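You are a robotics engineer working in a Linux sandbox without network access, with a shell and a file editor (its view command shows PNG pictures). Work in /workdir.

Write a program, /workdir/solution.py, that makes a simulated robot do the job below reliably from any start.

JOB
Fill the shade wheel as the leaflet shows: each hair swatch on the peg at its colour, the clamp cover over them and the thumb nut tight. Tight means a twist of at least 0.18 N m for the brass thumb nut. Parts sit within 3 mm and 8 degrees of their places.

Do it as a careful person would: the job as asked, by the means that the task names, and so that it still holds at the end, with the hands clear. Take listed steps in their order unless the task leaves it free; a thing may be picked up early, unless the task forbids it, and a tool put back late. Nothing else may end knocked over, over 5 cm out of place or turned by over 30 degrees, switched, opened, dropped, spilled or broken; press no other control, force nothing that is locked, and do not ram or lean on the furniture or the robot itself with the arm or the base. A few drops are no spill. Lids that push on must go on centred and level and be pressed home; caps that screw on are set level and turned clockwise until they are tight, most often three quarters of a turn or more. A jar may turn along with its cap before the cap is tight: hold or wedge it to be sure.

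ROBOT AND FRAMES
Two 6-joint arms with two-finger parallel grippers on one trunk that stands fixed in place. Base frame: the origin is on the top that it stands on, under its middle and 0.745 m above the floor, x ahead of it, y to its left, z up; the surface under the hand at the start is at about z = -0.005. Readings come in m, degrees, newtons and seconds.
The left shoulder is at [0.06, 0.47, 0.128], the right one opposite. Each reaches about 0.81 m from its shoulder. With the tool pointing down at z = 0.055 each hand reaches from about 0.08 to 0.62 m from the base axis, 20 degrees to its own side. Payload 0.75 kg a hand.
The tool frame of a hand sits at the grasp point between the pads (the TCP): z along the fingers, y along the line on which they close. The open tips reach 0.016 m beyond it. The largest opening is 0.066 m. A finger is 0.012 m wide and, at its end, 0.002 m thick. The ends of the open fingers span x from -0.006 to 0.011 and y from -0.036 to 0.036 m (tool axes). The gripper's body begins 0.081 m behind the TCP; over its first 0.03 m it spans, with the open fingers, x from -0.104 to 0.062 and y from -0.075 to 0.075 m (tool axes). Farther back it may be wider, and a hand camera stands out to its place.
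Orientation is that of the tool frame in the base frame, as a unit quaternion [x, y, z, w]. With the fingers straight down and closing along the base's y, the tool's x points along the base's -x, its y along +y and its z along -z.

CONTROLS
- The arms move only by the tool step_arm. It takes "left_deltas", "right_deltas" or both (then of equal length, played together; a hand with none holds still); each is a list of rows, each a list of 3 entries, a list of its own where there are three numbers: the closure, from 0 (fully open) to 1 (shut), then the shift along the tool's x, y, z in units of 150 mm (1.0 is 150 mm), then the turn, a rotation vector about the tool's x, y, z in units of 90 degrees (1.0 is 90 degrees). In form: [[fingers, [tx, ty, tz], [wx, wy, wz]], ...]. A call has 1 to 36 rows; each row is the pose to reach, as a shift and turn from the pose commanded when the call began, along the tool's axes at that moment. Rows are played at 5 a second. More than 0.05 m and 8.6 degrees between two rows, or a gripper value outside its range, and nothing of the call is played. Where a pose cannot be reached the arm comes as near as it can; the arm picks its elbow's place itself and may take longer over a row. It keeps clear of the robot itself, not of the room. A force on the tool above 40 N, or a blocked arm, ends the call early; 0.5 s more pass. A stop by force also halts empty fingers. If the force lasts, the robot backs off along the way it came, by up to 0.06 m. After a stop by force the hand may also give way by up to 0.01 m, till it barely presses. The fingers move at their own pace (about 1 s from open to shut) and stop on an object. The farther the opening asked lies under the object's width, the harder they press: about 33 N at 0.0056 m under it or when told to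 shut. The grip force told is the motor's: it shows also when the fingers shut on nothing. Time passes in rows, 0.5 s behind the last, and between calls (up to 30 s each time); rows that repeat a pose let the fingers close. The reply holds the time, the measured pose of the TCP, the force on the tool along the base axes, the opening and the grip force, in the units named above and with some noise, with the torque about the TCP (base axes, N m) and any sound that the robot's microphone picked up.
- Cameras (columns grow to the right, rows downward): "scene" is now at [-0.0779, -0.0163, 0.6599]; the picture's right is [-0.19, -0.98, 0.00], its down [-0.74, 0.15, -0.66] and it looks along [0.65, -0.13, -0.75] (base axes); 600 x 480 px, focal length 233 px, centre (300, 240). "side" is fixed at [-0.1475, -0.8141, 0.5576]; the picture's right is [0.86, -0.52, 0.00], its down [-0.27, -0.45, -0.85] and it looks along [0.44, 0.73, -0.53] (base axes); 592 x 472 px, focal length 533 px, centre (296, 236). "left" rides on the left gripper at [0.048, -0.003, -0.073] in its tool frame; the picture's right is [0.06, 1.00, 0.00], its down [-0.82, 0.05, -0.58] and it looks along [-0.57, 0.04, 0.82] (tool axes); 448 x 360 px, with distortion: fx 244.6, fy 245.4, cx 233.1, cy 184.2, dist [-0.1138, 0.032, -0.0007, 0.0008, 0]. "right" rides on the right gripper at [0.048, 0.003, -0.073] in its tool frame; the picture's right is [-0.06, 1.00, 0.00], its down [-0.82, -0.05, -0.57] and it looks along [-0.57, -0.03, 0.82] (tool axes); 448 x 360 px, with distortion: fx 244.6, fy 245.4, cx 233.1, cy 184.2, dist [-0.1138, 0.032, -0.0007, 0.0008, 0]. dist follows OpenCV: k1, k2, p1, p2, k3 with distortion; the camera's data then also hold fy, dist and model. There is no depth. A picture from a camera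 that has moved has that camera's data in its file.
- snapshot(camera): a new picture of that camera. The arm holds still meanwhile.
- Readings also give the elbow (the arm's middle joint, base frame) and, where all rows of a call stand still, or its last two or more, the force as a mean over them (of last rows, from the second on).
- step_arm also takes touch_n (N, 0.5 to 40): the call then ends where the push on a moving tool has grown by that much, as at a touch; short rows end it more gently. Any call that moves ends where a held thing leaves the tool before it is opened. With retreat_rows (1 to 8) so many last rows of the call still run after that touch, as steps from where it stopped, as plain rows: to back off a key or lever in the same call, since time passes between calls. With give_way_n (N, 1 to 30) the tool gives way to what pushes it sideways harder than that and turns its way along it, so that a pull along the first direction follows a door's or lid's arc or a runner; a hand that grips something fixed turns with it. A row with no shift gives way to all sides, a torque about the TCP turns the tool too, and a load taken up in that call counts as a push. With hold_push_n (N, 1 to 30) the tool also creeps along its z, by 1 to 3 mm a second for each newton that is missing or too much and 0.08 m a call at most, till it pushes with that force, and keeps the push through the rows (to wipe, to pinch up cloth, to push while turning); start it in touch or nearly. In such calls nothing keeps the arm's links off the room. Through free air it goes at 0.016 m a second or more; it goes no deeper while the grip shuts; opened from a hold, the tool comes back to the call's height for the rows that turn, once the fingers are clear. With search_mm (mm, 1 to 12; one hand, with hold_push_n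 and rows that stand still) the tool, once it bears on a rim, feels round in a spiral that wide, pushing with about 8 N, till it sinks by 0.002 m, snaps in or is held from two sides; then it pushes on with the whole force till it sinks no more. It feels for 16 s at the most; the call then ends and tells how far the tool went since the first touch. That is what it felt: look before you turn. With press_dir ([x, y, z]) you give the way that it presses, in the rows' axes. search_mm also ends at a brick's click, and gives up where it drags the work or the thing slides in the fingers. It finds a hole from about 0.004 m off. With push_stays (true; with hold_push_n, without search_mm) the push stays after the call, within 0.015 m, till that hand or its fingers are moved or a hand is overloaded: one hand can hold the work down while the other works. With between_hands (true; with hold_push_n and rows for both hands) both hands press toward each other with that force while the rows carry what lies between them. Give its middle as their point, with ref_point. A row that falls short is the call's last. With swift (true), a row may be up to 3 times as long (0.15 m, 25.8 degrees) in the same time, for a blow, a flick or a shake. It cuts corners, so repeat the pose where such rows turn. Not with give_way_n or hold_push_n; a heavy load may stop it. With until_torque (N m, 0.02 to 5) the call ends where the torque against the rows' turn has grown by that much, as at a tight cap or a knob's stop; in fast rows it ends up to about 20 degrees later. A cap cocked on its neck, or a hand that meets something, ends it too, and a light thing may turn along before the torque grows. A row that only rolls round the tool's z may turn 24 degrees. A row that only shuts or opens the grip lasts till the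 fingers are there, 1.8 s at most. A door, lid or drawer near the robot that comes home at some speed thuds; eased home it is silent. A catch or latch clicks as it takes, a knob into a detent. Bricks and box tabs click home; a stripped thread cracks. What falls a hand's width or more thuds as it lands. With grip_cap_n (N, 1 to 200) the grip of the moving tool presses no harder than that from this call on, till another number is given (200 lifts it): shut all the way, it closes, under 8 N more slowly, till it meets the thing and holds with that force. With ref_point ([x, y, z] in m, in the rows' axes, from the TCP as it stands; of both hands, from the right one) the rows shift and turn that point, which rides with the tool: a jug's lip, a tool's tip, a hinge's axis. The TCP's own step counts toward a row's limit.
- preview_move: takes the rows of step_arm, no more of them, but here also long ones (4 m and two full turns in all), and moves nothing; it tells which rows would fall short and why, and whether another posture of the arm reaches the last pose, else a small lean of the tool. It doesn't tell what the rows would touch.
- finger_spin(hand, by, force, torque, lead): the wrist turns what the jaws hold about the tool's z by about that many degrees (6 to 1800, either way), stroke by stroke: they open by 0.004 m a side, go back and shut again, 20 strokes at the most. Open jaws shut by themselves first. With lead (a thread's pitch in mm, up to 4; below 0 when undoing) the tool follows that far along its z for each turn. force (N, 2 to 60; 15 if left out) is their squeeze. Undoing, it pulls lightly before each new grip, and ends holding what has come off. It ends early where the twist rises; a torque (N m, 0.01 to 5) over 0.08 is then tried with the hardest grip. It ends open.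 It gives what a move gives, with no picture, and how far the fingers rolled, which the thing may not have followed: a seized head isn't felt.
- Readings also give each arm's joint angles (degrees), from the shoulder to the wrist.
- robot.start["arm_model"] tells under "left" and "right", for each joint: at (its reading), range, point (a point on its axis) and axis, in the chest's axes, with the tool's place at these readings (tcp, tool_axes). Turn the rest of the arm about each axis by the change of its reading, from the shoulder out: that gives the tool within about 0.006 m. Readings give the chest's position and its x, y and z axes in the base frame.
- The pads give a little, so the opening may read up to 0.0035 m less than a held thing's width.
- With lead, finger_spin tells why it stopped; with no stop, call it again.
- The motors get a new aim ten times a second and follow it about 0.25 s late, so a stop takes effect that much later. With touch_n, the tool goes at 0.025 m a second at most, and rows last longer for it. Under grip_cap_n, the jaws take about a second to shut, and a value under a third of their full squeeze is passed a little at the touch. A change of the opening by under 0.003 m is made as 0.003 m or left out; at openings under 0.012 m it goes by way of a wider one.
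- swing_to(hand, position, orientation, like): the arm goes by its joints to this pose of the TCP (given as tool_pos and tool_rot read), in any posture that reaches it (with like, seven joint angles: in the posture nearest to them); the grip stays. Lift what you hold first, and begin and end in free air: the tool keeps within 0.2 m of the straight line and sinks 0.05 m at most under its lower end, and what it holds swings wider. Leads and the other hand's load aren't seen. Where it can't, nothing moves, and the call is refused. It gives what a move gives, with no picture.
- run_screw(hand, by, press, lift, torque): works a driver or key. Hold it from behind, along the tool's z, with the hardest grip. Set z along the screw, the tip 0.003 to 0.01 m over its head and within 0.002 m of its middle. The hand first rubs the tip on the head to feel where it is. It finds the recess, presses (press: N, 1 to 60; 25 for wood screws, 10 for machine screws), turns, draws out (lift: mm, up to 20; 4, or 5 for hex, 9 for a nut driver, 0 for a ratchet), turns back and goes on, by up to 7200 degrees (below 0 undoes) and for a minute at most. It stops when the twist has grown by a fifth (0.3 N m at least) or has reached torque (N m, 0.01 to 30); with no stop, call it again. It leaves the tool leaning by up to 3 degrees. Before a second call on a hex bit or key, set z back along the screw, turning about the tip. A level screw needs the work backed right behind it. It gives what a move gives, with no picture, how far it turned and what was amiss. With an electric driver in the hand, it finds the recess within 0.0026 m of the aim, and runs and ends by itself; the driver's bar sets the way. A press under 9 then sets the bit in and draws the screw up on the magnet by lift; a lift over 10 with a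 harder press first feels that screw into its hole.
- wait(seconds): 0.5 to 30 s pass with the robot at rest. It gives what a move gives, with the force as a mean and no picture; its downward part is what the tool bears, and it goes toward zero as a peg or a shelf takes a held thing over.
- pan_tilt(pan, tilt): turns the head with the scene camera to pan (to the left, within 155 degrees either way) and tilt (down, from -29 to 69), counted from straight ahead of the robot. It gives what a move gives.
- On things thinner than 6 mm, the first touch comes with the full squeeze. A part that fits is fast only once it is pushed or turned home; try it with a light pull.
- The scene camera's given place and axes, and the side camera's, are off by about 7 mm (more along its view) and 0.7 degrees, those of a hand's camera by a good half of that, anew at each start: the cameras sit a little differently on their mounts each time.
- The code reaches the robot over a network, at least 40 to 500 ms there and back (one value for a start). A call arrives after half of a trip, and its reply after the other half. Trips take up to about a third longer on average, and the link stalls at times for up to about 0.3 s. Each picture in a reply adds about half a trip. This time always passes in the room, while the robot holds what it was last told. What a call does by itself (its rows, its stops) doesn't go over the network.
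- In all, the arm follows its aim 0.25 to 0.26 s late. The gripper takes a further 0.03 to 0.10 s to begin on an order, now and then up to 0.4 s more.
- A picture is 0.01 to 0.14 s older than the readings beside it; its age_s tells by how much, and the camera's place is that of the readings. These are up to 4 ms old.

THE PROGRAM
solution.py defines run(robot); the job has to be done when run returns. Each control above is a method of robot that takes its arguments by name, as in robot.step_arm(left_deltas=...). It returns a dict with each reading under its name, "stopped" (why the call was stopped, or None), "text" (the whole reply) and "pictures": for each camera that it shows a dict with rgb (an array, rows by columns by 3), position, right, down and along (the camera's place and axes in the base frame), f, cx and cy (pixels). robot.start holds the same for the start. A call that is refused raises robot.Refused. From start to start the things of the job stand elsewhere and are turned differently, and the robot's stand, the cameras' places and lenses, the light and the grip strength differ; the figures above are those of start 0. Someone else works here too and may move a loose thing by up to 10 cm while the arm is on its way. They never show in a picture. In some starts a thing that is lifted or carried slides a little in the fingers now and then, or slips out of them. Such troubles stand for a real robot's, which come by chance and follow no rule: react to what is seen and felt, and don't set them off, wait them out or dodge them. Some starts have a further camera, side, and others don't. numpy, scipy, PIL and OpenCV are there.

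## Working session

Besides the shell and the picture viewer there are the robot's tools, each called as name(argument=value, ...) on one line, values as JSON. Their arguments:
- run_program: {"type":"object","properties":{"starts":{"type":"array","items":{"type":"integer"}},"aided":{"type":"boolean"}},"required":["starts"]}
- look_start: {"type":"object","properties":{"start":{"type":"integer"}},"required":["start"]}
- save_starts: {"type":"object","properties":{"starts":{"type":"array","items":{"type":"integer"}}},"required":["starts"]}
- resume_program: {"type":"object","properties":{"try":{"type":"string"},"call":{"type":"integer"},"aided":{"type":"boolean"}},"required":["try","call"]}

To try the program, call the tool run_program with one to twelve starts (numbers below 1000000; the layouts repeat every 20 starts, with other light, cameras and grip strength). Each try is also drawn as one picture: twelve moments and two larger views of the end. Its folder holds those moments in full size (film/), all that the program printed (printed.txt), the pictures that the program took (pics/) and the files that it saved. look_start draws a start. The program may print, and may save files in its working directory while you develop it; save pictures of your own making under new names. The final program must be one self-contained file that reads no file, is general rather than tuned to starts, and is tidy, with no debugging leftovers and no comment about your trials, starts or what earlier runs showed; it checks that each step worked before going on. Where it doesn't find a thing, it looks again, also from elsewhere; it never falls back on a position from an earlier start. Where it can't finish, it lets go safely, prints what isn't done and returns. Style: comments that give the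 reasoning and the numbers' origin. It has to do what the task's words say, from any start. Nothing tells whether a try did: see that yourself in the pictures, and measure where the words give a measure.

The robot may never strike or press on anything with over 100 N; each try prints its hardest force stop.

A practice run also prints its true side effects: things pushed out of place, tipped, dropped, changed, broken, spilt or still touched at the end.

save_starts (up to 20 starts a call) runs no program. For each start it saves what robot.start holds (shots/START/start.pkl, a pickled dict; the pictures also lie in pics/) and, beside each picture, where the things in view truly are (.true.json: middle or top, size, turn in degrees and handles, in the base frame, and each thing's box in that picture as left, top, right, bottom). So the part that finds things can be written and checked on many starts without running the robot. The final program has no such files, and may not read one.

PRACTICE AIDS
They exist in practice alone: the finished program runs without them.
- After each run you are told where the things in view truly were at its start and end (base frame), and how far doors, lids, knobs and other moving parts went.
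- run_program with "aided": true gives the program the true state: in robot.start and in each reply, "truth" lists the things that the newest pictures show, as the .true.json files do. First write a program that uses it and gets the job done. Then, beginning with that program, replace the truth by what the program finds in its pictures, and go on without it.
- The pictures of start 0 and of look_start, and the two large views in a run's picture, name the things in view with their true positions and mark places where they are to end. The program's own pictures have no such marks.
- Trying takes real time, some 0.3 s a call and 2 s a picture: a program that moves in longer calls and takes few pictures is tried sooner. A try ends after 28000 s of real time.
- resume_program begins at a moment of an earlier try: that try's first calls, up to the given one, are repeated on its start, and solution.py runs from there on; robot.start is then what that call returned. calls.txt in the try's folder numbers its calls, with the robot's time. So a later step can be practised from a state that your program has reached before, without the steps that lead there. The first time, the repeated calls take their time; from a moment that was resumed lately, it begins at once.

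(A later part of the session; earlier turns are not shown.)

```bash
cd /workdir && sed -n 275,320p src/h_job.py; cat src/e_arm.py
```

```text
            self.park(arm)
        points = spot_bare_table(self.overview(), self.table, 65)   # half a swatch and 18 mm
        points = points[norm(points[:, :2] - self.wheel[:2, 3], axis=1) > 180]
        places = np.reshape([shift(*point) @ turn("z", yaw) @ shift(-part.middle[0])
                             for point in points for yaw in part.search_yaws[::6]], (-1, 4, 4))
        # Near the trunk and in the middle, the arms are as they were when calibrated.
        costs = norm(places[:, :2, 3] - (200, 0), axis=1) / 200
        for arm, grasp in holds:
            costs += self.grasp_costs(arm, part, places, grasp).min(1)
        if not np.isfinite(costs).any():
            raise Setback("there is no room to hand it over")
        note("meeting", vector_of(places[costs.argmin()]) / U, costs.min(), len(points))
        return places[costs.argmin()]

    def plan_drag(self, part, place):
        """The arm and the path that get the part farthest out, with room for the fingers."""
        foot = max(place[2, 3] - 3, self.table)     # on the bare table, sightings come out high
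        spots = moved(shift(z=foot - place[2, 3]) @ levelled(place), part.flats)
        x, y, _ = (spots - self.wheel[:3, 3]).T
        paths = np.concatenate([shift(*spot) @ turn("z", outward) @ DRAGS
                                for spot, outward in zip(spots, np.arctan2(y, x))])
        gain = np.tile(DRAGS[:, 3, 0, 3] - DRAGS[:, 2, 0, 3], len(spots))
        gap = self.finger_gap(paths[:, 1], 0)
        drawbacks = np.where(gap < 2, np.inf, 12 / np.maximum(gap, 2) + 50 / gain)
        costs = drawbacks + [self.cost(arm, paths, 5).max(1) for arm in self.arms]
        if np.isinf(costs).all() or not self.by_overhang(moved(place, part.middle)):
            raise Setback("it is out of reach")
        which, path = np.unravel_index(costs.argmin(), costs.shape)
        note("DRAG", which, moved(inv(place) @ paths[path, 1], TIP), paths[path, 1, :3, 2], paths[path, 1, :3, 0], gap[path], gain[path], costs.min())
        return self.arms[which], paths[path]

    def best_turn(self, arm, part, place, grasp):
        way = norm(arm.inverse(place @ part.turns @ grasp) - arm.inverse(arm.tool()), axis=1)
        return part.turns[np.argmin(self.grasp_costs(arm, part, place, grasp) + 0.2 * way)]

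    # Handling.

    def hover(self, arm, goal, height):
        """Come down to that height over a pose, the last 30 mm or more in a straight line."""
        self.travel(arm, arm.raised(shift(z=height + 30) @ goal, self.table + TRAVEL_HEIGHT))
        arm.slide(arm.raised(goal, goal[2, 3] + height))

    @staticmethod
    def approach(arm, point, target, tolerance, tries):
        """Bring a point of the tool over a target and down to it; gives what is still missing.


# ---------------------------------------------------------------------------------- the arms

class Setback(Exception):
    """A step didn't work; the part is looked for and tried again."""


class Stopped(Setback):
    """A move ended short of its aim."""


class Refusal(Setback):
    """The robot didn't take a call."""


class WheelLost(Setback):
    """A picture that should show the wheel doesn't."""


DOWN = turn("y", np.pi)         # the tool pointing down
TIP = np.array([4.0, 0, 16])    # the middle between the fingertips' edges, in the tool frame
FULL_OPENING = 66.0
# Corners of the gripper in the tool frame: its body (bracket, camera, finger rail, motor), and
# the half-open fingers, which widen from the tips up.
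BODY = np.array([(x, side * y, z) for side in (1, -1) for x, y, z in (
    (-112, 25, -85), (-115, 25, -135), (-70, 25, -81), (62, 25, -75), (62, 0, -75), (30, 35, -48),
    (-25, 35, -48), (35, 76, -81), (-35, 76, -81), (35, 35, -220), (-35, 35, -220))], float)
JAWS = np.array([(x, side * y, z) for back, front, y, z in (
    (-1, 9, 20, 16), (-10, 13, 29, -5), (-19, 17, 38, -26), (-26, 27, 44, -50))
    for x in (back, front) for side in (1, -1)])
# How far the task's description says the camera mounts may be off, and the joints.
MOUNT_SPREAD = spread(3, 3, 0.4, 0.4)
JOINT_SPREAD = 2 * DEG


def despite_friction(move):
    """Take a move up again after a stop by force with the arm almost straight: friction alone
    then reads as nearly the 40 N that stop it."""
    def repeated(arm, *arguments, **options):
        for _ in range(2):
            try:
                return move(arm, *arguments, **options)
            except Stopped as stop:
                note("STOP", stop, norm(arm.wrist(arm.told())))
                if "force" not in str(stop) or norm(arm.wrist(arm.told())) < 555:
                    raise
        return move(arm, *arguments, **options)
    return repeated


class Arm:
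    """One arm. It takes and gives true poses, and turns them into the robot's own reckoning."""
    CRANK, UPPER, FORE, HAND = 59.55, 300.0, 300.0, 199.75      # links, from the arm_model
    REAL_JOINTS = [0, 1, 3, 4, 5, 6]                            # the third reading is a dummy
    # Commanded minus read angle of each joint, identified from moves in free air. The rows: a fixed
    # part, per mm of the wrist's lever, and per sine of the hand's lean outward and sideways.
    SAG = DEG * np.array([(0, 0.28, -0.37, 0, 0, 0), (0, -0.0035, 0, 0, 0, 0),
                          (0, -0.17, -0.05, 0, -0.19, 0), (0, 0, 0, 0.48, 0, 0)])
    DEAD_BAND = DEG * np.array([(0.15, 0.3, 0.48, 0.12, 0.22, 0.2), (0, 0.00184, 0, 0, 0, 0)])

    def __init__(self, robot, hand):
        self.robot, self.hand, self.reading = robot, hand, robot.start
        model = robot.start["arm_model"][hand]
        self.shoulder = 1000 * np.add(model["point"][1], robot.start["chest position"])
        sense = np.sign(model["axis"][0][2])        # the left arm counts its rolls mirrored
        self.signs = np.array([sense, 1, 1, sense, 1, sense])
        self.limits = np.array(model["range"])[self.REAL_JOINTS] * DEG
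        self.told_mounts = [inv(self.told()) @ Picture(robot.start["pictures"][hand]).camera]
        self.mount = self.told_mounts[0]    # the camera's true pose in the tool frame
        self.offsets = np.zeros(6)          # true joint angles minus read ones
        self.aim = self.told()              # the pose last commanded
        self.closure = 0.0
        self.tint = np.ones(3)              # how its camera shows grey

    # Kinematics; both directions also take stacks.

    def forward(self, joints):
        waist, shoulder, elbow, forearm, wrist, roll = np.moveaxis(joints, -1, 0)
        return (shift(*self.shoulder) @ turn("z", waist) @ turn("y", shoulder)
                @ shift(self.CRANK, 0, self.UPPER) @ turn("y", elbow) @ shift(z=self.FORE)
                @ turn("z", forearm) @ turn("y", wrist) @ turn("z", roll) @ shift(z=self.HAND))

    def wrist(self, tool):
        """The wrist's centre, from the shoulder."""
        return tool[..., :3, 3] - self.HAND * tool[..., :3, 2] - self.shoulder

    def inverse(self, tool):
        """Joint angles with the elbow up; out of reach, the arm comes out straight."""
        x, y, z = np.moveaxis(self.wrist(tool), -1, 0)
        upper, crank = np.hypot(self.CRANK, self.UPPER), np.arctan2(self.CRANK, self.UPPER)
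        bend = np.arccos(np.clip((x * x + y * y + z * z - upper ** 2 - self.FORE ** 2)
                                 / (2 * upper * self.FORE), -1, 1))
        lean = (np.arctan2(np.hypot(x, y), z)
                - np.arctan2(self.FORE * np.sin(bend), upper + self.FORE * np.cos(bend)))
        waist = np.arctan2(y, x)
        rest = turn("y", -lean - bend) @ turn("z", -waist) @ tool
        return np.stack([waist, lean - crank, bend + crank,
                         np.arctan2(rest[..., 1, 2], rest[..., 0, 2]),
                         np.arccos(np.clip(rest[..., 2, 2], -1, 1)),
                         np.arctan2(rest[..., 2, 1], -rest[..., 2, 0])], -1)

    def told(self):
        matrix = shift(*1000 * np.array(self.reading[self.hand + "_tool_pos"]))
        matrix[:3, :3] = Rotation.from_quat(self.reading[self.hand + "_tool_rot"]).as_matrix()
        return matrix

    def joints(self):
        return self.inverse(self.told())

    def tool(self):
        return self.forward(self.joints() + self.offsets)

    def opening(self):
        return 1000 * self.reading[self.hand + "_opening"]

    def holds(self, width):
        return abs(self.opening() - width + 1.5) < 2.5      # the pads give 1.5 mm

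    def foot_gap(self, tools):
        """How far the gripper stays outside the zone that the robot keeps free round the arm's own
        base and turret. Their sizes were probed with preview_move."""
        points = carried(tools, np.vstack([BODY, JAWS]))
        radius, height = norm((points - self.shoulder)[..., :2], axis=-1), points[..., 2]
        return np.minimum(np.maximum(radius - 118, height - 88),
                          np.maximum(radius - 55, height - 170)).min(-1)

    def strain(self, tools):
        """0 for easy poses, growing toward a straight arm, a joint's end or the arm's own base;
        inf if out of reach."""
        joints = self.inverse(tools) - self.offsets
        room = np.minimum(joints - self.limits[:, 0], self.limits[:, 1] - joints).min(-1) / DEG
        room = np.minimum(room, joints[..., 4] / DEG - 20)      # a straight wrist is singular
        reach = norm(self.wrist(tools), axis=-1)                # 606 with the arm straight
        gap = self.foot_gap(self.forward(joints))
        cost = np.sum(np.maximum([(reach - 520) / 32, (12 - room) / 8, (14 - gap) / 4], 0) ** 2, 0)
        return np.where((room < 3) | (reach > 598) | (reach < 170) | (gap < 0), np.inf, cost)

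    def raised(self, tool, height):
        """The pose lifted to at least that height, and drawn in as far as the reach demands."""
        tool = shift(z=max(height - tool[2, 3], 0)) @ tool
        wrist = self.wrist(tool)
        excess = norm(wrist[:2]) - np.sqrt(595 ** 2 - wrist[2] ** 2)
        return shift(*-max(excess, 0) * unit(wrist[:2])) @ tool

    # Commands.

    def command(self, joints, sides=0.0):
        """The pose to command for these joint readings (also stacked).

        A joint hangs below its command, and friction holds it until the command is ahead by a dead
        band. `sides` is the way each joint has to go, from -1 to 1; 0 leaves it at rest.
        """
        tool = self.forward(joints)
        lever = norm(self.wrist(tool)[..., :2], axis=-1, keepdims=True)
        lean = (turn("z", -joints[..., 0]) @ tool)[..., :2, 2]
        loads = np.concatenate([np.ones_like(lever), lever, lean], -1)
        return self.forward(joints + loads @ self.SAG + loads[..., :2] @ self.DEAD_BAND * sides)

    def order(self, aim, control, **arguments):
        """Make a call that should end at the commanded pose `aim`."""
        try:
            self.reading = getattr(self.robot, control)(**arguments)
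        except self.robot.Refused as refusal:
            self.aim = self.told() if self.aim is None else self.aim
            raise Refusal(f"the {self.hand} arm refused: {refusal}") from None
        self.aim = aim
        if self.reading["stopped"]:
            self.aim = None
            raise Stopped(self.reading["stopped"])

    def play(self, aims, **options):
        """Go through these commanded poses, one per row."""
        if self.aim is None:    # rows count from the commanded pose, which a stop leaves unknown
            self.swing(self.joints() + self.offsets)
        steps = [vector_of(inv(self.aim) @ aim) for aim in aims]
        # The way to the first is split, as a row may take 50 mm at most.
        steps[:1] = np.linspace(0, steps[0], int(norm(steps[0][:3]) / 48) + 2)[1:]
        rows = [[self.closure, (step[:3] / 150).tolist(), (step[3:] / (90 * DEG)).tolist()]
                for step in steps]
        self.order(aims[-1], "step_arm", **{self.hand + "_deltas": rows}, **options)

    @despite_friction
    def swing(self, joints):
        """Go to these true joint angles, along a straight line in joint space."""
        aim, like = self.command(joints - self.offsets), np.zeros(7)
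        like[self.REAL_JOINTS] = (joints - self.offsets) * self.signs / DEG
        self.order(aim, "swing_to", hand=self.hand, like=like.tolist(),
                   position=(aim[:3, 3] / 1000).tolist(),
                   orientation=Rotation.from_matrix(aim[:3, :3]).as_quat().tolist())

    @despite_friction
    def slide(self, goal, pace=15.0):
        """Move the tool straight to a pose, by `pace` a row."""
        start = self.tool()
        step = vector_of(inv(start) @ goal)
        count = int(max(norm(step[:3]) / pace, norm(step[3:]) / (4 * DEG))) + 1
        path = self.inverse(start @ [pose(part) for part in np.linspace(0, step, count + 1)])
        sides = np.clip(np.diff(path, axis=0) / (0.08 * DEG), -1, 1)
        self.play(self.command(path[1:] - self.offsets, sides))

    @despite_friction
    def grip(self, opening, **options):
        """Let the joints rest, then set the fingers; a row that only does this waits for them."""
        self.play([self.command(self.joints())])
        self.closure = 1 - opening / FULL_OPENING
        self.play([self.aim], **options)

    def roll(self, angle, **options):
        """Turn the last joint alone, clockwise as seen from above; a row may take 24 degrees."""
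        angles = np.linspace(0, angle, int(abs(angle) / (22 * DEG)) + 2)[1:]
        self.play(self.aim @ turn("z", angles), **options)

    def twist(self):
        """The torque, in N m, that resists a clockwise roll of the tool."""
        return -np.dot(self.reading[self.hand + "_ft_torque"], self.told()[:3, 2])

    # Its camera.

    def told_mount(self):
        """The mount that the robot assumes; a median, as the readings are rounded."""
        return pose(np.median([vector_of(mount) for mount in self.told_mounts], 0))

    def look(self):
        picture = Picture(self.robot.snapshot(camera=self.hand)["pictures"][self.hand])
        if len(self.told_mounts) < 40:
            self.told_mounts.append(inv(self.told()) @ picture.camera)
        picture.joints = self.inverse(picture.camera @ inv(self.told_mount()))
        picture.camera = self.forward(picture.joints + self.offsets) @ self.mount
        picture.tint = self.tint
        for corners in finger_outlines(self.opening()):
            corners = np.vstack([corners[0] * (1, 4, 1), corners, corners[-1] * (2, 1, 1.4),
                                 corners[-1] * (1, 12, 1)])
            outline = np.linspace(corners[:-1], corners[1:], 6, axis=1).reshape(-1, 3)
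            picture.hide(picture.project(moved(inv(self.mount), outline)))
        return picture
```

```bash
cd /workdir && cat src/f_cell.py src/b_shapes.py; cat x_under.py; cat mk.sh fin.sh
```

```text
# ------------------------------------------------------------------ the work place, calibrated

TRAVEL_HEIGHT = 145.0   # of the tool above the table: a held part passes 40 mm over the stud


class Cell:
    """Both arms, the wheel and the leaflet: where they are, and how to get about among them."""

    def __init__(self, robot):
        self.robot = robot
        self.arms = [Arm(robot, hand) for hand in ("left", "right")]
        self.wheel = self.leaflet = None
        self.head_error = np.eye(4)     # the shift that puts the head camera's view right

    @property
    def table(self):
        return self.wheel[2, 3] - DISC_HEIGHT

    def clearance(self, tools):
        """The least distance of the gripper's body from the things around, for stacked poses."""
        body = carried(tools, BODY)
        x, y, z = np.moveaxis(moved(inv(self.wheel), body), -1, 0)
        behind, across, up = np.moveaxis(moved(inv(self.leaflet), body), -1, 0)
        return np.min([
            z + DISC_HEIGHT - 22,                                   # parts on their boards
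            np.maximum(np.hypot(x, y) - 125, z - 8),                # swatches on the wheel
            np.maximum(np.hypot(x, y) - 20, z - STUD_HEIGHT),
            np.max([-behind, abs(across) - 220, up - 297], 0),
            norm(body[..., :2], axis=-1) - 45], 0).min(-1)          # the trunk

    def cost(self, arm, tools, margin=12.0):
        """How awkward poses are for that arm; inf where it can't or mustn't go."""
        gap = self.clearance(tools) - margin
        return arm.strain(tools) + np.where(gap < 0, np.inf, (np.maximum(15 - gap, 0) / 10) ** 2)

    def rise(self, arm):
        """Go up to the height for travel, straight up at first to clear pins and neighbours."""
        tool = arm.tool()
        if tool[2, 3] < self.table + TRAVEL_HEIGHT - 15:
            top = arm.raised(tool, self.table + TRAVEL_HEIGHT)
            if norm((top - tool)[:2, 3]) > 1:
                arm.slide(arm.raised(tool, tool[2, 3] + 20))
            arm.slide(top)

    def travel(self, arm, goal):
        """Go to a pose in free air, with the other arm out of the way."""
        self.park(self.arms[arm is self.arms[0]])
        self.cross(arm, goal)

    def cross(self, arm, goal):
        """Swing there directly or, if that keeps clearer, by a higher and nearer pose, or with the
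        wrist rolling first or last."""
        self.rise(arm)
        start, end = arm.inverse(arm.tool()), arm.inverse(goal)
        middle, routes = arm.forward((start + end) / 2), [[end]]
        for back, up in ((0, 40), (40, 40), (60, 90), (100, 120)):
            via = arm.raised(shift(-back) @ middle, middle[2, 3] + up)
            if np.isfinite(arm.strain(via)):
                routes.append([arm.inverse(via), end])
        routes += [[np.r_[start[:5], end[5]], end], [np.r_[end[:5], start[5]], end]]

        def gap(route):
            path = arm.forward(np.linspace([start] + route[:-1], route, 20))
            return min(self.clearance(path).min(), path[..., 2, 3].min() - self.table - 100)

        enough = min(30, gap([start]) - 3, self.clearance(goal) - 3)
        best, *others = sorted(routes, key=lambda route: -min(gap(route), enough))
        for route in [best] + [other for other in others if gap(other) > 5]:
            with suppress(Refusal):     # the robot may find a way too near its own body
                for joints in route:
                    arm.swing(joints)
                return
        raise Setback(f"the {arm.hand} arm found no way there")

    @staticmethod
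    def parking(arm):
        """Straight ahead of its shoulder, where the other arm never comes."""
        return shift(280, arm.shoulder[1], 220) @ DOWN

    def park(self, arm):
        if norm(arm.tool()[:3, 3] - self.parking(arm)[:3, 3]) > 70:
            self.cross(arm, self.parking(arm))

    def viewpoints(self, arm, point, distance, slants):
        """Tool poses that show a point in the picture's upper half, clear of the fingers."""
        sight = turn("y", 17 * DEG) @ shift(*-arm.mount[:3, 3])
        return np.array([
            shift(*point) @ turn("z", side) @ turn("y", slant * DEG) @ shift(z=distance)
            @ turn("z", roll - side) @ DOWN @ sight
            for slant in slants for side in np.arange(0, 360, 45 if slant else 360) * DEG
            for roll in np.arange(0, 360, 20) * DEG])

    def look_at(self, arm, point, distance, margin=20.0, square=False):
        """Take a picture of a point, from as straight above and as near at hand as may be."""
        tools = self.viewpoints(arm, point, distance, (0, 15, 30, 45))
        slant = np.arccos(unit((tools @ arm.mount)[:, :3, 3] - point)[:, 2])
        way = norm(arm.inverse(tools) - arm.inverse(arm.tool()), axis=1)
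        if square:
            way = 4 * abs(heading(tools @ DOWN))
        costs = self.cost(arm, tools, margin) + (slant / (25 * DEG)) ** 2 + 0.5 * way
        costs[tools[:, 2, 3] < self.table + TRAVEL_HEIGHT - 15] = np.inf
        if not np.isfinite(costs.min()):
            raise Setback(f"the {arm.hand} hand can't look there")
        self.rise(arm)
        if 0 < arm.closure < 1:     # empty fingers go out of the view
            arm.grip(FULL_OPENING)
        self.travel(arm, tools[costs.argmin()])
        return arm.look()

    def overview(self):
        picture = Picture(self.robot.snapshot(camera="scene")["pictures"]["scene"])
        picture.camera = self.head_error @ picture.camera
        return picture

    def find_fixtures(self):
        """Find the wheel and the leaflet roughly with the head camera, the arms out of its view."""
        for direction in (None, (0, 55), (-20, 50), (20, 50)):
            if direction:
                self.robot.pan_tilt(pan=direction[0], tilt=direction[1])
            picture = self.overview()
            self.wheel, wheel_match = spot_wheel(picture, DISC_HEIGHT - 5)
            self.leaflet, leaflet_match = spot_leaflet(picture, -5)
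            note("fixtures", vector_of(self.wheel), wheel_match, self.leaflet[:3, 3], leaflet_match)
            if wheel_match > 0.45 and leaflet_match > 0.5:
                return
        raise Setback("the wheel and its leaflet weren't found")

    def sight_wheel(self, picture):
        """Fit the empty wheel in a picture whose camera may still be some degrees off."""
        guess = spot_wheel(picture, self.wheel[2, 3])[0]
        eye, fits = picture.camera[:3, 3], []
        for depth in (0, -12, 12, -24, 24):
            fit = Fit(wheel_shape(), [picture], shift(*depth * unit(guess[:3, 3] - eye)) @ guess,
                      spread(3, 5, 3, 2))
            fits.append(Fit(fit.shape, [picture], fit.pose, spread(2, 3, 2, 1)))
            if fits[-1].support > 0.8:
                break
        return max(fits, key=lambda fit: fit.count)

    def calibrate(self):
        """Calibrate both arms on the wheel, and begin anew if it was moved in the meantime."""
        for arm in self.arms:
            arm.swing(arm.inverse(shift(z=40) @ self.parking(arm)))
        self.find_fixtures()
        for _ in range(4):
            sights, before = [], self.wheel
            worked = all(self.calibrate_arm(arm, sights) for arm in self.arms)
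            measured = self.wheel
            for arm in self.arms:
                self.park(arm)
            self.find_fixtures()
            if worked and norm((self.wheel - before)[:3, 3]) < 7:   # 2 px of the head camera
                self.head_error = shift(*(measured - self.wheel)[:3, 3])
                self.wheel, self.leaflet = measured, self.head_error @ self.leaflet
                return
            for arm in self.arms:
                arm.offsets, arm.mount = np.zeros(6), arm.told_mount()
        raise Setback("the arms couldn't be calibrated on the wheel")

    def calibrate_arm(self, arm, sights):
        """Look at the wheel from six very different postures; tells whether all sights agree."""
        picture, used, greys = self.look_at(arm, self.wheel[:3, 3], 250, margin=45), [], []
        for _ in range(12):
            used.append(picture.joints)
            fit = self.sight_wheel(picture)
            note("sight", arm.hand, fit.support, fit.count, vector_of(inv(self.wheel) @ fit.pose) / U)
            show("cal", picture, fit)
            if fit.support > 0.65 and fit.count > 120:
                sights.append(Sight(arm, picture, fit))
                greys.append(sights[-1].grey / sights[-1].grey.mean())
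                # The misfit settles as sights are added.
                if self.adjust(sights) > (3 if len(greys) == 6 else 6):
                    break
            if len(greys) == 6:
                arm.tint = np.median(greys, 0)
                return True
            tools = self.viewpoints(arm, self.wheel[:3, 3], 215, (0, 20, 35))
            tools = tools[tools[:, 2, 3] > self.table + TRAVEL_HEIGHT]
            costs = self.cost(arm, tools, 35)
            if not np.isfinite(costs).any():
                break
            tools = tools[costs < costs.min() + 3.5]
            # The roll has three times the other joints' range here, so it counts a third.
            apart = (arm.inverse(tools)[:, None] - used) / (1, 1, 1, 1, 1, 3)
            self.travel(arm, tools[norm(apart, axis=2).min(1).argmax()])
            picture = arm.look()
        return False

    def adjust(self, sights):
        """Solve for the wheel's pose, joint offsets and mounts; gives the misfit in sigmas."""
        told = {arm: arm.told_mount() for arm in self.arms}

        def misses(unknowns):
            self.wheel = shift(*unknowns[:3]) @ turn("z", unknowns[3])
            rows = []
            for arm, (offsets, error) in zip(self.arms, unknowns[4:].reshape(2, 2, 6)):
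                arm.offsets, arm.mount = offsets.copy(), told[arm] @ pose(error)
                rows += [offsets / JOINT_SPREAD, error / MOUNT_SPREAD]
            return np.concatenate(rows + [sight.misses(self.wheel) for sight in sights])

        first = [self.wheel[:3, 3], [heading(self.wheel)]]
        for arm in self.arms:
            first += [arm.offsets, vector_of(inv(told[arm]) @ arm.mount)]
        best = least_squares(misses, np.concatenate(first), x_scale="jac", loss="soft_l1",
                             f_scale=3, ftol=1e-4, max_nfev=15).x
        note('misfit', np.sqrt(np.mean(misses(best) ** 2)))
        return np.sqrt(np.mean(misses(best) ** 2))


class Sight:
    """What one calibration picture tells: the wheel and the fingers as its camera saw them."""
    FLOOR = spread(0.2, 0.2, 0.07, 0.07)    # the arm model's own error

    def __init__(self, arm, picture, wheel):
        self.arm, self.joints = arm, picture.joints
        self.wheel = inv(picture.camera) @ wheel.pose
        slot = wheel.pose @ SLOTS[list(COLOURS).index("grey")]
        stripe = moved(slot, np.outer(range(60, 85, 3), X))
        self.grey = np.median(sample(picture.rgb, picture.pixels(stripe)), 0) + 1
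        picture.hidden[:] = 0
        fingers = Fit(fingers_shape(FULL_OPENING), [picture], np.eye(4), MOUNT_SPREAD, arm.mount)
        self.fingers = inv(arm.mount) @ fingers.pose
        self.wheel_weight = self.weight(wheel.information, self.FLOOR)
        # All pictures of an arm share the error of the fingers' outline, so each counts less.
        self.finger_weight = self.weight(fingers.information, 3 * self.FLOOR)
        self.finger_weight *= fingers.support > 0.7

    @staticmethod
    def weight(information, floor):
        covariance = inv(information + 1e-6 * np.eye(6)) + np.diag(floor ** 2)
        return inv(np.linalg.cholesky(covariance))

    def misses(self, wheel):
        camera = self.arm.forward(self.joints + self.arm.offsets) @ self.arm.mount
        return np.r_[self.wheel_weight @ vector_of(inv(wheel) @ camera @ self.wheel),
                     self.finger_weight @ vector_of(self.arm.mount @ self.fingers)]


# ------------------------------------------------------------------------------ the things' shapes
# Sizes were triangulated from close pictures of the hand cameras.

class Shape:
    """What a camera sees of a thing: short edge elements, and convex solids that hide others.

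    An element has a point, a tangent (anticlockwise round the thing, seen from above) and:
    wall    how far above (+) or below (-) it the other edge of an upright face runs
    radius  how far a rounded side stands out from the point
    ink     the width of a dark line printed along it
    level   the top of the solid it belongs to; only higher solids can hide it
    play    how far from there it may truly lie
    """
    TRAITS = dict(wall=0.0, radius=0.0, ink=0.0, level=0.0, play=0.1)

    def __init__(self):
        self.elements = np.zeros((0, 6 + len(self.TRAITS)))
        self.solids = []

    def add(self, points, tangents, **traits):
        values = [np.broadcast_to(traits.get(name, usual), len(points))
                  for name, usual in self.TRAITS.items()]
        tangents = np.broadcast_to(unit(tangents), np.shape(points))
        self.elements = np.vstack([self.elements, np.column_stack([points, tangents, *values])])

    def line(self, start, end, count, **traits):
        self.add(np.linspace(start, end, count), np.subtract(end, start), **traits)

    def ring(self, size, height, count, **traits):
        points = circle(size, height, count)
        self.add(points, np.cross(Z, points), **traits)

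    def prism(self, corners, foot, top):
        self.solids.append(np.array([[x, y, z] for x, y, *_ in corners for z in (foot, top)]))

    def include(self, other, place, play=0.0):
        elements = other.elements.copy()
        elements[:, :3] = moved(place, elements[:, :3])
        elements[:, 3:6] = elements[:, 3:6] @ place[:3, :3].T
        elements[:, -2:] += place[2, 3], play
        self.elements = np.vstack([self.elements, elements])
        self.solids += [moved(place, solid) for solid in other.solids]


def circle(radius, height, count):
    angles = (np.arange(count) + 0.5) * 2 * np.pi / count
    return np.c_[radius * np.cos(angles), radius * np.sin(angles), np.full(count, height)]


DISC_HEIGHT = 43.0      # of the wheel's face above the table
STUD_HEIGHT = 35.0      # above the wheel's face, like the pegs'
PEG_HEIGHT = 7.0
PEG_CIRCLE = 36.0
HAIR_CIRCLE = 124.0     # where the seated swatches end
COVER_SEAT = 8.0        # on the swatches' tabs
NUT_START = 30.0        # where the loose nut rests on the thread
NUT_SEAT = 24.0         # on the cover's boss, screwed down
PITCH = 1.0             # of the M6 stud
SLOTS = turn("z", -30 * DEG * np.arange(12))    # clockwise from red, in the leaflet's order
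# The colours of the stripes and of the hair, as the cameras show them in neutral light.
COLOURS = dict(red=(205, 50, 55), orange=(240, 130, 50), yellow=(240, 205, 60),
               green=(75, 165, 80), teal=(50, 175, 180), blue=(70, 100, 205),
               purple=(135, 70, 175), pink=(240, 140, 185), white=(245, 242, 232),
               grey=(160, 160, 163), brown=(105, 62, 45), black=(45, 45, 45))
WOOD = (230, 195, 150)


def wheel_shape():
    """The empty wheel: origin in the middle of its face, x along the red stripe.

    Each sector has a stripe with a printed outline, and a guide block beside it.
    """
    sector, block, wheel = Shape(), Shape(), Shape()
    for side in (1, -1):
        sector.line((60, 5.4 * side, 0), (85, 5.4 * side, 0), 4, ink=0.5)
        sector.line((48, 7.7 * side, 4.7), (53, 7.7 * side, 4.7), 2, level=4.7, play=0.3)
        wheel.add(np.outer([8, 12, 16, 24, 28, 32], Z), side * Z,
                  radius=2.5, level=STUD_HEIGHT, play=0.2)
    for end in (48.3, 88.5):
        sector.line((end, -2.7, 0), (end, 2.7, 0), 3, ink=0.5)
    block.line((46, 2, 4.7), (46, -2, 4.7), 2, wall=-4.7, level=4.7, play=0.2)
    block.line((56, -4, 4.7), (56, 4, 4.7), 3, wall=-4.7, level=4.7, play=0.2)
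    block.prism([(46, -5), (46, 5), (56, -7.5), (56, 7.5)], 0, 4.7)
    sector.include(block, turn("z", 15 * DEG))
    for slot in SLOTS:
        wheel.include(sector, slot)
    wheel.ring(91, -1, 60, wall=-5, radius=1, play=0.5)
    wheel.prism(circle(3, 0, 6), 0, STUD_HEIGHT)
    return wheel


def tab_shape(half, top):
    """A swatch's white tab, so wide to either side and so high."""
    tab = Shape()
    for height, wall in ((top, -top), (0, top)):
        tab.line((-3, -half, height), (30, -half, height), 9, wall=wall, level=8)
        tab.line((30, half, height), (-3, half, height), 9, wall=wall, level=8)
        tab.line((-6.8, 3, height), (-6.8, -3, height), 4, wall=wall, level=8)
    tab.line((33, -3, top), (33, 3, top), 4, level=8, play=0.3)
    return tab


# The lock of hair is flat with rounded sides. Its outline, drawn in by their radius:
HAIR = np.array([(36, 1.5, 0), (47, 3.7, 0), (58, 5.35, 0), (69, 5.9, 0), (78, 5.5, 0), (85, 3, 0)])
HAIR_TRAITS = dict(radius=3.8, level=8, play=0.7)


def add_hair(swatch, left_side):
    for chain in (left_side * (1, -1, 1), left_side[::-1]):
        for a, b in zip(chain, chain[1:]):
            swatch.line(0.75 * a + 0.25 * b, 0.25 * a + 0.75 * b, 2, **HAIR_TRAITS)


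def swatch_shape():
    """A swatch: origin at the foot of its hole, x along the hair."""
    swatch = tab_shape(5.85, 8)
    swatch.ring(2.3, 6.9, 12, level=8)
    add_hair(swatch, HAIR + 4.3 * Z)
    swatch.line((84.2, -2, 4.3), (84.2, 2, 4.3), 3, **HAIR_TRAITS)
    swatch.prism([(-7, -6), (-7, 6), (33, -6), (33, 6)], 0, 8)
    swatch.prism([(33, -4.5), (33, 4.5), (69, -10), (69, 10), (87, -5), (87, 5)], 1, 7)
    return swatch


def edgewise_shape():
    """A swatch that stands on its long edge; the hair, being wider, tips it up by 3 degrees."""
    swatch, standing = tab_shape(3.9, 11.7), Shape()
    add_hair(swatch, HAIR[:, (0, 2, 1)] + 5.85 * Z)
    standing.include(swatch, turn("y", -3 * DEG))
    return standing


def cover_shape():
    """The clamp cover, a disc with a boss: origin at the foot of its hole."""
    cover = Shape()
    cover.ring(41.6, 1.5, 64, radius=1.5, level=4, play=0.2)
    cover.ring(16, 15, 10, wall=-12, level=16, play=0.2)
    cover.ring(3.1, 15, 6, level=16)
    cover.prism(circle(43, 0, 24), 0, 4)
    cover.prism(circle(15, 0, 12), 4, 16)
    return cover


def seated_cover_shape():
    """On the wheel, the cover's dark rim stands out only where it crosses the white tabs."""
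    cover, points = Shape(), circle(41.4, 1.5, 120)
    points = points[np.isin(np.arange(120) % 10, (0, 1, 8, 9))]
    cover.add(points, np.cross(Z, points), radius=1.5, play=0.2)
    return cover


def nut_shape():
    """The thumb nut: origin at the foot of its hole."""
    nut = Shape()
    nut.ring(14.7, 16, 24, level=16, play=5)    # knurled: good for finding it, not for measuring
    nut.ring(3.15, 16, 16, level=16)
    nut.prism(circle(16, 0, 12), 0, 16)
    return nut


# A finger's outline as its camera sees it, in the tool frame with the gripper shut: from the
# knuckle to the tip, along the tip's edge, and back up the inner side.
FINGER = np.array([(30.4, 20.0, -47.9), (17.1, 20.5, -25.9), (8.9, 1.2, 16.1), (8.9, -0.25, 16.1),
                   (-0.9, -0.3, 15.9), (-27.4, 7.2, -56.2)])


def finger_outlines(opening):
    return [(FINGER + opening / 2 * Y) * (1, side, 1) for side in (1, -1)]


def fingers_shape(opening):
    fingers = Shape()
    for corners in finger_outlines(opening):
        for first, begin, end, count in ((1, 0.3, 0.93, 8), (3, 0.25, 0.8, 4), (4, 0.08, 0.7, 10)):
            side = corners[first + 1] - corners[first]
            fingers.line(corners[first] + begin * side, corners[first] + end * side, count)
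    return fingers



RNG = np.random.default_rng(SEED)
def shove(j, part):
    """Test rig: put the swatch under the overhang."""
    s = j.find(part); arm, grasp = j.best_hold(part, j.taking_costs(part, s.place))
    for a in j.arms: j.park(a)
    pts = spot_bare_table(j.overview(), j.table, 58)
    r = norm(pts[:, :2] - j.wheel[:2, 3], axis=1); pts = pts[(r > 172) & (r < 200) & (pts[:, 0] < j.wheel[0, 3])]
    for _ in range(200):
        p = pts[RNG.integers(len(pts))]; laid = shift(*p) @ turn('z', RNG.uniform(0, 6.28)) @ shift(-40)
        if np.isinf(j.grasp_costs(arm, part, laid, grasp)).all(): continue
        d = (p - j.wheel[:3, 3]) * (1, 1, 0); rad = RNG.uniform(95, 145); vec = unit(d) * (norm(d) - rad)
        try: arm2, path = j.plan_drag(part, shift(*-vec) @ laid); break
        except Setback: continue
    j.take(arm, part, s, grasp); j.lay(laid); j.sightings.pop()
    j.rise(arm2); arm2.grip(0); j.hover(arm2, shift(*vec) @ path[1], 8)
    for t in (shift(*vec) @ path[2], path[2], path[1], path[0]): arm2.slide(t, pace=6)
    j.rise(arm2); arm2.grip(FULL_OPENING)
    note('SHOVED', part.name, rad, heading(laid) / DEG, np.arctan2(d[1], d[0]) / DEG)
    print('shoved', part.name, round(rad), 'call', DBG['n'])
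    save_state(j)
_fit = Job.fit
def fit2(j, part, attempts=10):
    if type(part) is Swatch and j.parts.index(part) >= 4 and not hasattr(part, 'done'):
        part.done = 1
        try: shove(j, part)
        except Setback as e: print('rig', e); j.recover()
    return _fit(j, part, attempts)
Job.fit = fit2
#!/bin/bash
cat src/[a-y]_*.py > solution.py; python3 -c "import ast;ast.parse(open('solution.py').read())"
#!/bin/bash
cat src/[a-h]_*.py | grep -vE '^\s*(note|show|save_state)\(|robot = Logged\(robot\)' > solution.py
python3 -c "import solution"
```

```bash
cd /workdir && cat src/a_geometry.py src/c_vision.py src/d_find.py; cat ed.py
```

```text
"""Fill the shade wheel: twelve swatches on their pegs, the clamp cover, the thumb nut.

The arms are soft and their readings are centimetres off, while a hole forgives less than 2 mm.
So everything rests on the hand cameras:

1. Each arm calibrates its joint offsets and its camera mount on the wheel's printed stripes.
2. A part is located by fitting its outline to the edges in the pictures: where it lies, in the
   fingers and on the wheel.
3. It is lowered in small corrected steps, let go, and looked at again; if it isn't seated it is
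   taken up anew. A part that one arm can't both take and place is handed over on the table.

Lengths are in mm and angles in radians; a pose is a 4 x 4 matrix.
"""
import itertools
from contextlib import suppress

import cv2
import numpy as np
from numpy.linalg import inv, norm
from scipy.optimize import least_squares, linear_sum_assignment
from scipy.spatial.transform import Rotation
from scipy.special import ndtr


# ---------------------------------------------------------------------------------- geometry

DEG = np.pi / 180
X, Y, Z = np.eye(3)


def pose(vector):
    """The pose for a shift followed by a rotation vector (six numbers)."""
    matrix = np.eye(4)
    matrix[:3, :3] = cv2.Rodrigues(np.array(vector[3:], float))[0]
    matrix[:3, 3] = vector[:3]
    return matrix


def vector_of(matrix):
    return np.r_[matrix[:3, 3], Rotation.from_matrix(matrix[:3, :3]).as_rotvec()]


def shift(x=0.0, y=0.0, z=0.0):
    matrix = np.eye(4)
    matrix[:3, 3] = x, y, z
    return matrix


def turn(axis, angle):
    """The turn about axis "x", "y" or "z"; a stack of turns for an array of angles."""
    i, j = {"x": (1, 2), "y": (2, 0), "z": (0, 1)}[axis]
    matrix = np.zeros(np.shape(angle) + (4, 4)) + np.eye(4)
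    matrix[..., i, i] = matrix[..., j, j] = np.cos(angle)
    matrix[..., j, i] = np.sin(angle)
    matrix[..., i, j] = -np.sin(angle)
    return matrix


def moved(matrix, points):
    return np.asarray(points, float) @ matrix[:3, :3].T + matrix[:3, 3]


def carried(matrices, points):
    """A list of points, moved by each of a stack of poses."""
    return points @ np.swapaxes(matrices[..., :3, :3], -1, -2) + matrices[..., None, :3, 3]


def unit(vectors):
    return vectors / (norm(vectors, axis=-1, keepdims=True) + 1e-12)


def heading(matrix):
    return np.arctan2(matrix[..., 1, 0], matrix[..., 0, 0])


def levelled(matrix):
    return shift(*matrix[:3, 3]) @ turn("z", heading(matrix))


def spread(along, up, tilt, yaw):
    """How far a pose may be off, in mm and degrees."""
    return np.array([along, along, up, tilt * DEG, tilt * DEG, yaw * DEG])


def spread_in_fingers(slide, tip):
    """The same for a held part: the fingers fix it sideways, but it may slide and tip in them."""
    return np.array([slide, 0.7, slide, DEG, tip * DEG, DEG])


# ------------------------------------------------------------------------------------ seeing

class Picture:
    """One picture with its lens. `camera` is the camera's pose; `hidden` marks covered pixels."""

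    def __init__(self, data):
        self.rgb = data["rgb"].astype(np.float32)
        self.camera = shift(*1000 * np.asarray(data["position"]))
        axes = np.transpose([data["right"], data["down"], data["along"]])
        self.camera[:3, :3] = Rotation.from_matrix(axes).as_matrix()
        self.focal = np.array([data["f"], data.get("fy", data["f"])])
        self.centre = np.array([data["cx"], data["cy"]]) - 0.5      # counted from pixel middles
        self.lens = np.asarray(data.get("dist", np.zeros(5)))
        self.hidden = np.zeros(self.rgb.shape[:2], np.uint8)
        self.joints = self.tint = None      # given by the arm that carries the camera

    def project(self, points):
        """Pixels of points given in the camera's frame."""
        depth = np.maximum(points[..., 2], 1.0)
        x, y = points[..., 0] / depth, points[..., 1] / depth
        k1, k2, p1, p2, _ = self.lens
        r2 = np.minimum(x * x + y * y, 3.0)     # the polynomial holds only near the picture
        gain = 1 + r2 * (k1 + r2 * k2) + 2 * np.clip(p1 * y + p2 * x, -0.1, 0.1)
        return np.stack([x * gain + p2 * r2, y * gain + p1 * r2], -1) * self.focal + self.centre

    def pixels(self, points):
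        """Pixels of points given in the base frame."""
        return self.project(moved(inv(self.camera), points))

    def shows(self, pixels):
        inside = np.all((pixels > 3) & (pixels < np.array(self.hidden.shape[::-1]) - 4), axis=-1)
        return inside & (sample(self.hidden, pixels) == 0)

    def hide(self, polygon):
        """Mark a polygon, and the 4 px beside it that an edge search would run into."""
        polygon = np.clip(polygon, -5000, 5000).round().astype(np.int32)
        cv2.fillPoly(self.hidden, [polygon], 255)
        cv2.polylines(self.hidden, [polygon], True, 255, 8)

    def hull(self, points):
        return cv2.convexHull(np.clip(self.project(points), -5000, 5000).round().astype(np.int32))


def sample(image, pixels):
    """The image's values at an array of pixels, interpolated."""
    flat = pixels.reshape(-1, 2).astype(np.float32)
    rows = np.pad(flat, ((0, 512 - len(flat) % 512), (0, 0))).reshape(-1, 512, 2)
    values = cv2.remap(image, rows, None, cv2.INTER_LINEAR, borderMode=cv2.BORDER_REPLICATE)
    values = values.reshape((-1,) + image.shape[2:])[:len(flat)]
    return values.reshape(pixels.shape[:-1] + image.shape[2:])


def visible_edges(picture, shape, view):
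    """The elements that show when the shape has the pose `view` in the camera's frame.

    Gives their pixels, their normals in the picture, how many pixels each moves along its normal
    for a change of the pose, and their ink and play in pixels.
    """
    points, tangents = shape.elements[:, :3], shape.elements[:, 3:6]
    wall, radius, ink, level, play = shape.elements[:, 6:].T
    outward = unit(np.cross(points - inv(view)[:3, 3], tangents))
    points = points + radius[:, None] * outward
    pixels, ahead, aside = picture.project(
        moved(view, [points, points + 0.1 * tangents, points + 0.1 * outward]))
    normals = unit((ahead - pixels)[:, ::-1] * (-1, 1))
    scale = np.sum((aside - pixels) * normals, 1) / 0.1
    tops = np.zeros(picture.hidden.shape, np.float32)
    for solid in sorted(shape.solids, key=lambda corners: corners[:, 2].max()):
        cv2.fillConvexPoly(tops, picture.hull(moved(view, solid)), float(solid[:, 2].max()))
    covered = sample(cv2.dilate(tops, np.ones((5, 5))), pixels) > level + 2
    # A wall's foot shows only from its own side, and two edges under 3 px apart blur into one.
    other = scale * wall * outward[:, 2]
    distinct = np.where(wall > 0, other < -3, (other < 0.7) | (other > 3))
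    keep = picture.shows(pixels) & distinct & ~covered
    slopes = scale[:, None] * np.c_[outward, np.cross(points, outward)]
    ink = ink * scale * norm(outward[:, :2], axis=1)
    return pixels[keep], normals[keep], slopes[keep], ink[keep], (play * scale)[keep]


def edge_profiles(picture, pixels, normals, ink, reach):
    """How much the picture looks like an edge (0 to 1) at each half pixel along the normals."""
    steps = np.arange(-2 * reach - 6, 2 * reach + 7) / 2
    track = pixels[:, None] + normals[:, None] * steps[:, None]
    along = (normals[:, ::-1] * (-1, 1))[:, None]
    colours = sample(picture.rgb, np.array([track - along, track, track + along])).mean(0)
    # Model of a 6 px window: two flat colours, blurred by 0.75 px, with ink (grey 45) between.
    windows = np.lib.stride_tricks.sliding_window_view(colours - 45.0, 13, axis=1)
    x = np.arange(-6, 7) / 2
    sides = np.stack([ndtr((sign * x - ink[:, None] / 2) / 0.75) for sign in (1, -1)], 2)
    flat = np.sum(windows.sum(3) ** 2, 2) / 13
    explained = np.sum((windows @ np.linalg.qr(sides)[0][:, None]) ** 2, (2, 3)) - flat
    # The added 1500 halves the score of a step of 12 grey levels, which is about the wood's grain.
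    return np.maximum(explained, 0) / (np.sum(windows ** 2, (2, 3)) - flat + 1500)


class Fit:
    """The pose near `guess` at which a shape's edges lie on those of the pictures.

    `spread` is how far the guess may be off, along and about its own axes. Given the camera's
    `mount`, the pose is in the tool's frame. `support` is the share of the visible elements that
    found an edge, `count` their number, and `information` the inverse covariance of the pose.
    """

    def __init__(self, shape, pictures, guess, spread, mount=None):
        self.shape, self.pose, self.spread = shape, guess, np.asarray(spread, float)
        self.views = [(picture, inv(picture.camera if mount is None else mount))
                      for picture in pictures]
        self.support, self.count, self.information = 0.0, 0, np.zeros((6, 6))
        slopes = self.measure(1)[0]
        if len(slopes) < 12:
            return
        reach = 2.5 * np.percentile(norm(slopes * self.spread, axis=1), 90)
        self.search(int(np.clip(reach, 4, 40)))
        for reach in (4, 2, 2):
            self.refine(guess, reach)

    def measure(self, reach):
        found = []
        for picture, to_camera in self.views:
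            pixels, normals, slopes, ink, play = visible_edges(
                picture, self.shape, to_camera @ self.pose)
            found.append((slopes, edge_profiles(picture, pixels, normals, ink, reach), play))
        return [np.concatenate(column) for column in zip(*found)]

    def search(self, reach):
        """Try random poses, ever closer round the best, on ever sharper profiles."""
        slopes, profiles, _ = self.measure(reach)
        random, best = np.random.default_rng(0), np.zeros((1, 6))
        for width in (1.0, 0.5, 0.3, 0.15, 0.08):
            tries = best[random.integers(len(best), size=1000)]
            tries = np.vstack([best, tries + width * random.normal(size=(1000, 6))])
            slack = 1 + 2 * int(width * reach / 4 + 1)
            blurred = cv2.blur(cv2.dilate(profiles ** 3, np.ones((1, slack))), (slack, 1))
            columns = np.rint(2 * (tries * self.spread) @ slopes.T).astype(int) + 2 * reach
            scores = blurred[np.arange(len(slopes)), np.clip(columns, 0, 4 * reach)].mean(1)
            best = tries[np.argsort(0.004 * np.sum(tries ** 2, 1) - scores)[:12]]
        self.pose = self.pose @ pose(best[0] * self.spread)

    def refine(self, guess, reach):
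        """Least squares on the nearest edges, with little weight for those that don't agree."""
        slopes, profiles, play = self.measure(reach)
        steps = np.arange(-2 * reach, 2 * reach + 1) / 2
        column = np.argmax((profiles * (1 - 0.3 * (steps / reach) ** 2))[:, 1:-1], 1) + 1
        before, peak, after = (profiles[np.arange(len(column)), column + i] for i in (-1, 0, 1))
        between = 0.5 * (before - after) / np.minimum(before - 2 * peak + after, -1e-9)
        offsets = steps[column] + np.clip(between, -1, 1) / 2
        real = (peak > 0.35) & (abs(between) < 1.5)
        noise = np.hypot(0.4, play)     # px; generous, as neighbouring elements err together
        prior, drift = np.diag(self.spread ** -2), vector_of(inv(guess) @ self.pose)
        step = np.zeros(6)
        for _ in range(8):
            misses = (offsets - slopes @ step) / noise
            weights = real / noise ** 2 / (1 + (misses / (0.7 * reach)) ** 2) ** 2
            self.information = (slopes.T * weights) @ slopes
            step = np.linalg.solve(self.information + prior,
                                   (slopes.T * weights) @ offsets - prior @ drift)
        self.pose = self.pose @ pose(step)
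        self.count = int(np.sum(real & (abs(misses) < 1.6)))
        self.support = self.count / max(len(real), 12)


# ----------------------------------------------------------------------------------- finding

def plan_view(picture, height, cell):
    """The picture redrawn as a map of the table at that height: colours, validity, positions."""
    x, y = np.mgrid[20:620:cell, -700:700:cell]     # all that the arms can reach
    points = np.stack([x, y, np.full(x.shape, height)], -1)
    pixels = picture.pixels(points)
    seen = picture.shows(pixels) & (unit(points - picture.camera[:3, 3])[..., 2] < -0.5)
    left, top, width, length = cv2.boundingRect(seen.astype(np.uint8))
    part = np.s_[top:top + length + 1, left:left + width + 1]
    return sample(picture.rgb, pixels[part]), seen[part], points[part]


def spot_wheel(picture, height, filled=0):
    """The rough pose of the wheel with so many swatches on it, and how well its drawing matches."""
    cell, half = 3, 31
    colours, seen, points = plan_view(picture, height, cell)
    colours[~seen] = np.median(colours[seen], 0)
    colours = cv2.copyMakeBorder(cv2.blur(colours, (3, 3)), *[half] * 4, cv2.BORDER_REPLICATE)
    bars = [(slot, 48, 88, 5, colour) for slot, colour in zip(SLOTS, COLOURS.values())]
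    for slot, *_, colour in bars[:filled]:
        bars += [(slot, 44, 69, 6, COLOURS["white"]), (slot, 69, 124, 7, colour)]
    matches = []
    for yaw in np.arange(0, 360, 4) * DEG:
        drawing = np.full((cell * (2 * half + 1),) * 2 + (3,), WOOD, np.float32)
        for slot, inner, outer, side, colour in bars:
            bar = [(inner, -side, 0), (outer, -side, 0), (outer, side, 0), (inner, side, 0)]
            corners = moved(turn("z", yaw) @ slot, bar)[:, 1::-1] + len(drawing) // 2
            cv2.fillConvexPoly(drawing, corners.round().astype(np.int32), colour)
        drawing = cv2.blur(drawing, (7, 7))[1::cell, 1::cell]
        scores = cv2.matchTemplate(colours, drawing, cv2.TM_CCOEFF_NORMED) * seen
        best = np.unravel_index(scores.argmax(), scores.shape)
        matches.append((shift(*points[best]) @ turn("z", yaw), scores[best]))
    return max(matches, key=lambda match: match[1])


LEAFLET_LEAN = 28 * DEG     # an A3 sheet, 420 by 297, on a stand


def spot_leaflet(picture, table):
    """The leaflet's pose: origin in the middle of its foot, z up the sheet, x out of its back."""
    paper = cv2.blur(picture.rgb.min(2), (3, 3))
    borders = []
    for inset in (8, -8):
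        width, foot, top = 210 - inset, inset, 297 - inset
        borders.append([(0, y, z) for y in np.linspace(-190, 190, 12) for z in (foot, foot, top)]
                       + [(0, y, z) for z in np.linspace(20, 277, 6) for y in (-width, width)])
    places = np.mgrid[250:700:5, -400:400:10, 0:1].reshape(3, -1).T + table * Z
    matches = []
    for yaw in np.arange(-40, 41, 2) * DEG:
        sheet = turn("z", yaw) @ turn("y", LEAFLET_LEAN)
        inner, outer = sample(paper, picture.pixels(
            moved(sheet, borders)[:, None] + places[:, None]))
        scores = np.clip(inner - outer, -40, 40).mean(1)
        matches.append((shift(*places[scores.argmax()]) @ sheet, scores.max() / 40))
    return max(matches, key=lambda match: match[1])


def spot_outlines(picture, shape, middle, height, yaws):
    """Rough poses, best first, at which a shape seems to lie flat with its foot at that height."""
    cell, half = 1.5, 36
    colours, seen, points = plan_view(picture, height + middle[2], cell)
    # Squared gradients tell an edge's direction whichever side is brighter; all but faint ones
    # count alike.
    field = np.sum((cv2.Sobel(colours, -1, 0, 1) + 1j * cv2.Sobel(colours, -1, 1, 0)) ** 2, 2)
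    field = np.pad(field / (abs(field) + 100.0 ** 2) * seen, half)
    size = [cv2.getOptimalDFTSize(length) for length in field.shape]
    spectrum = np.fft.fft2(field, size)
    edges = shape.elements[shape.elements[:, 6] <= 0]
    outward = np.cross(edges[:, 3:6], Z)
    outline = (edges[:, :3] + edges[:, 7:8] * outward - middle) @ (1, 1j, 0) / cell
    scores = []
    for spin in np.exp(1j * yaws):
        across = [np.exp(-(np.arange(-half, half + 1) - axis[:, None]) ** 2 / 1.5)
                  for axis in ((outline * spin).real, (outline * spin).imag)]
        template = (across[0].T * (outward @ (1, 1j, 0) * spin) ** 2) @ across[1]
        match = np.fft.ifft2(spectrum * np.fft.fft2(template.astype(np.complex64), size).conj())
        scores.append(match.real[:len(seen), :seen.shape[1]] / (1.5 * np.pi * len(edges)))
    best, which = np.max(scores, 0), np.argmax(scores, 0)
    peaks = np.argwhere((best == cv2.dilate(best, np.ones((7, 7)))) & (best > 0.28))
    peaks = sorted(map(tuple, peaks), key=lambda peak: -best[peak])[:24]
    return [shift(*points[peak]) @ turn("z", yaws[which[peak]]) @ shift(*-middle) for peak in peaks]


def spot_bare_table(picture, table, radius):
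    """Points with nothing but wood within that radius."""
    cell = 5
    colours, seen, points = plan_view(picture, table, cell)
    tone = np.log(cv2.blur(colours, (2, 2)) + 20)
    tone -= np.median(tone[seen], 0)    # most of the map is wood
    light = tone.mean(2)
    # The limits take in the wood's grain and soft shadows.
    bare = seen & (abs(light) < 0.45) & (norm(tone - light[..., None], axis=2) < 0.15)
    bare = np.pad(bare, 1).astype(np.uint8)
    room = cell * cv2.distanceTransform(bare, cv2.DIST_L2, 5)[1:-1, 1:-1]
    return points[::3, ::3][room[::3, ::3] > radius]

def sub(f,a,b,cnt=1):
    s=open(f).read(); assert a in s,(f,a); open(f,'w').write(s.replace(a,b,cnt))
def cut(f,a,b,new):
    s=open(f).read(); i=s.index(a); k=s.index(b,i) if b else len(s); open(f,'w').write(s[:i]+new+s[k:])
A,B,C,D,E,F,G,H=['src/'+n+'.py' for n in 'a_geometry b_shapes c_vision d_find e_arm f_cell g_parts h_job'.split()]
```

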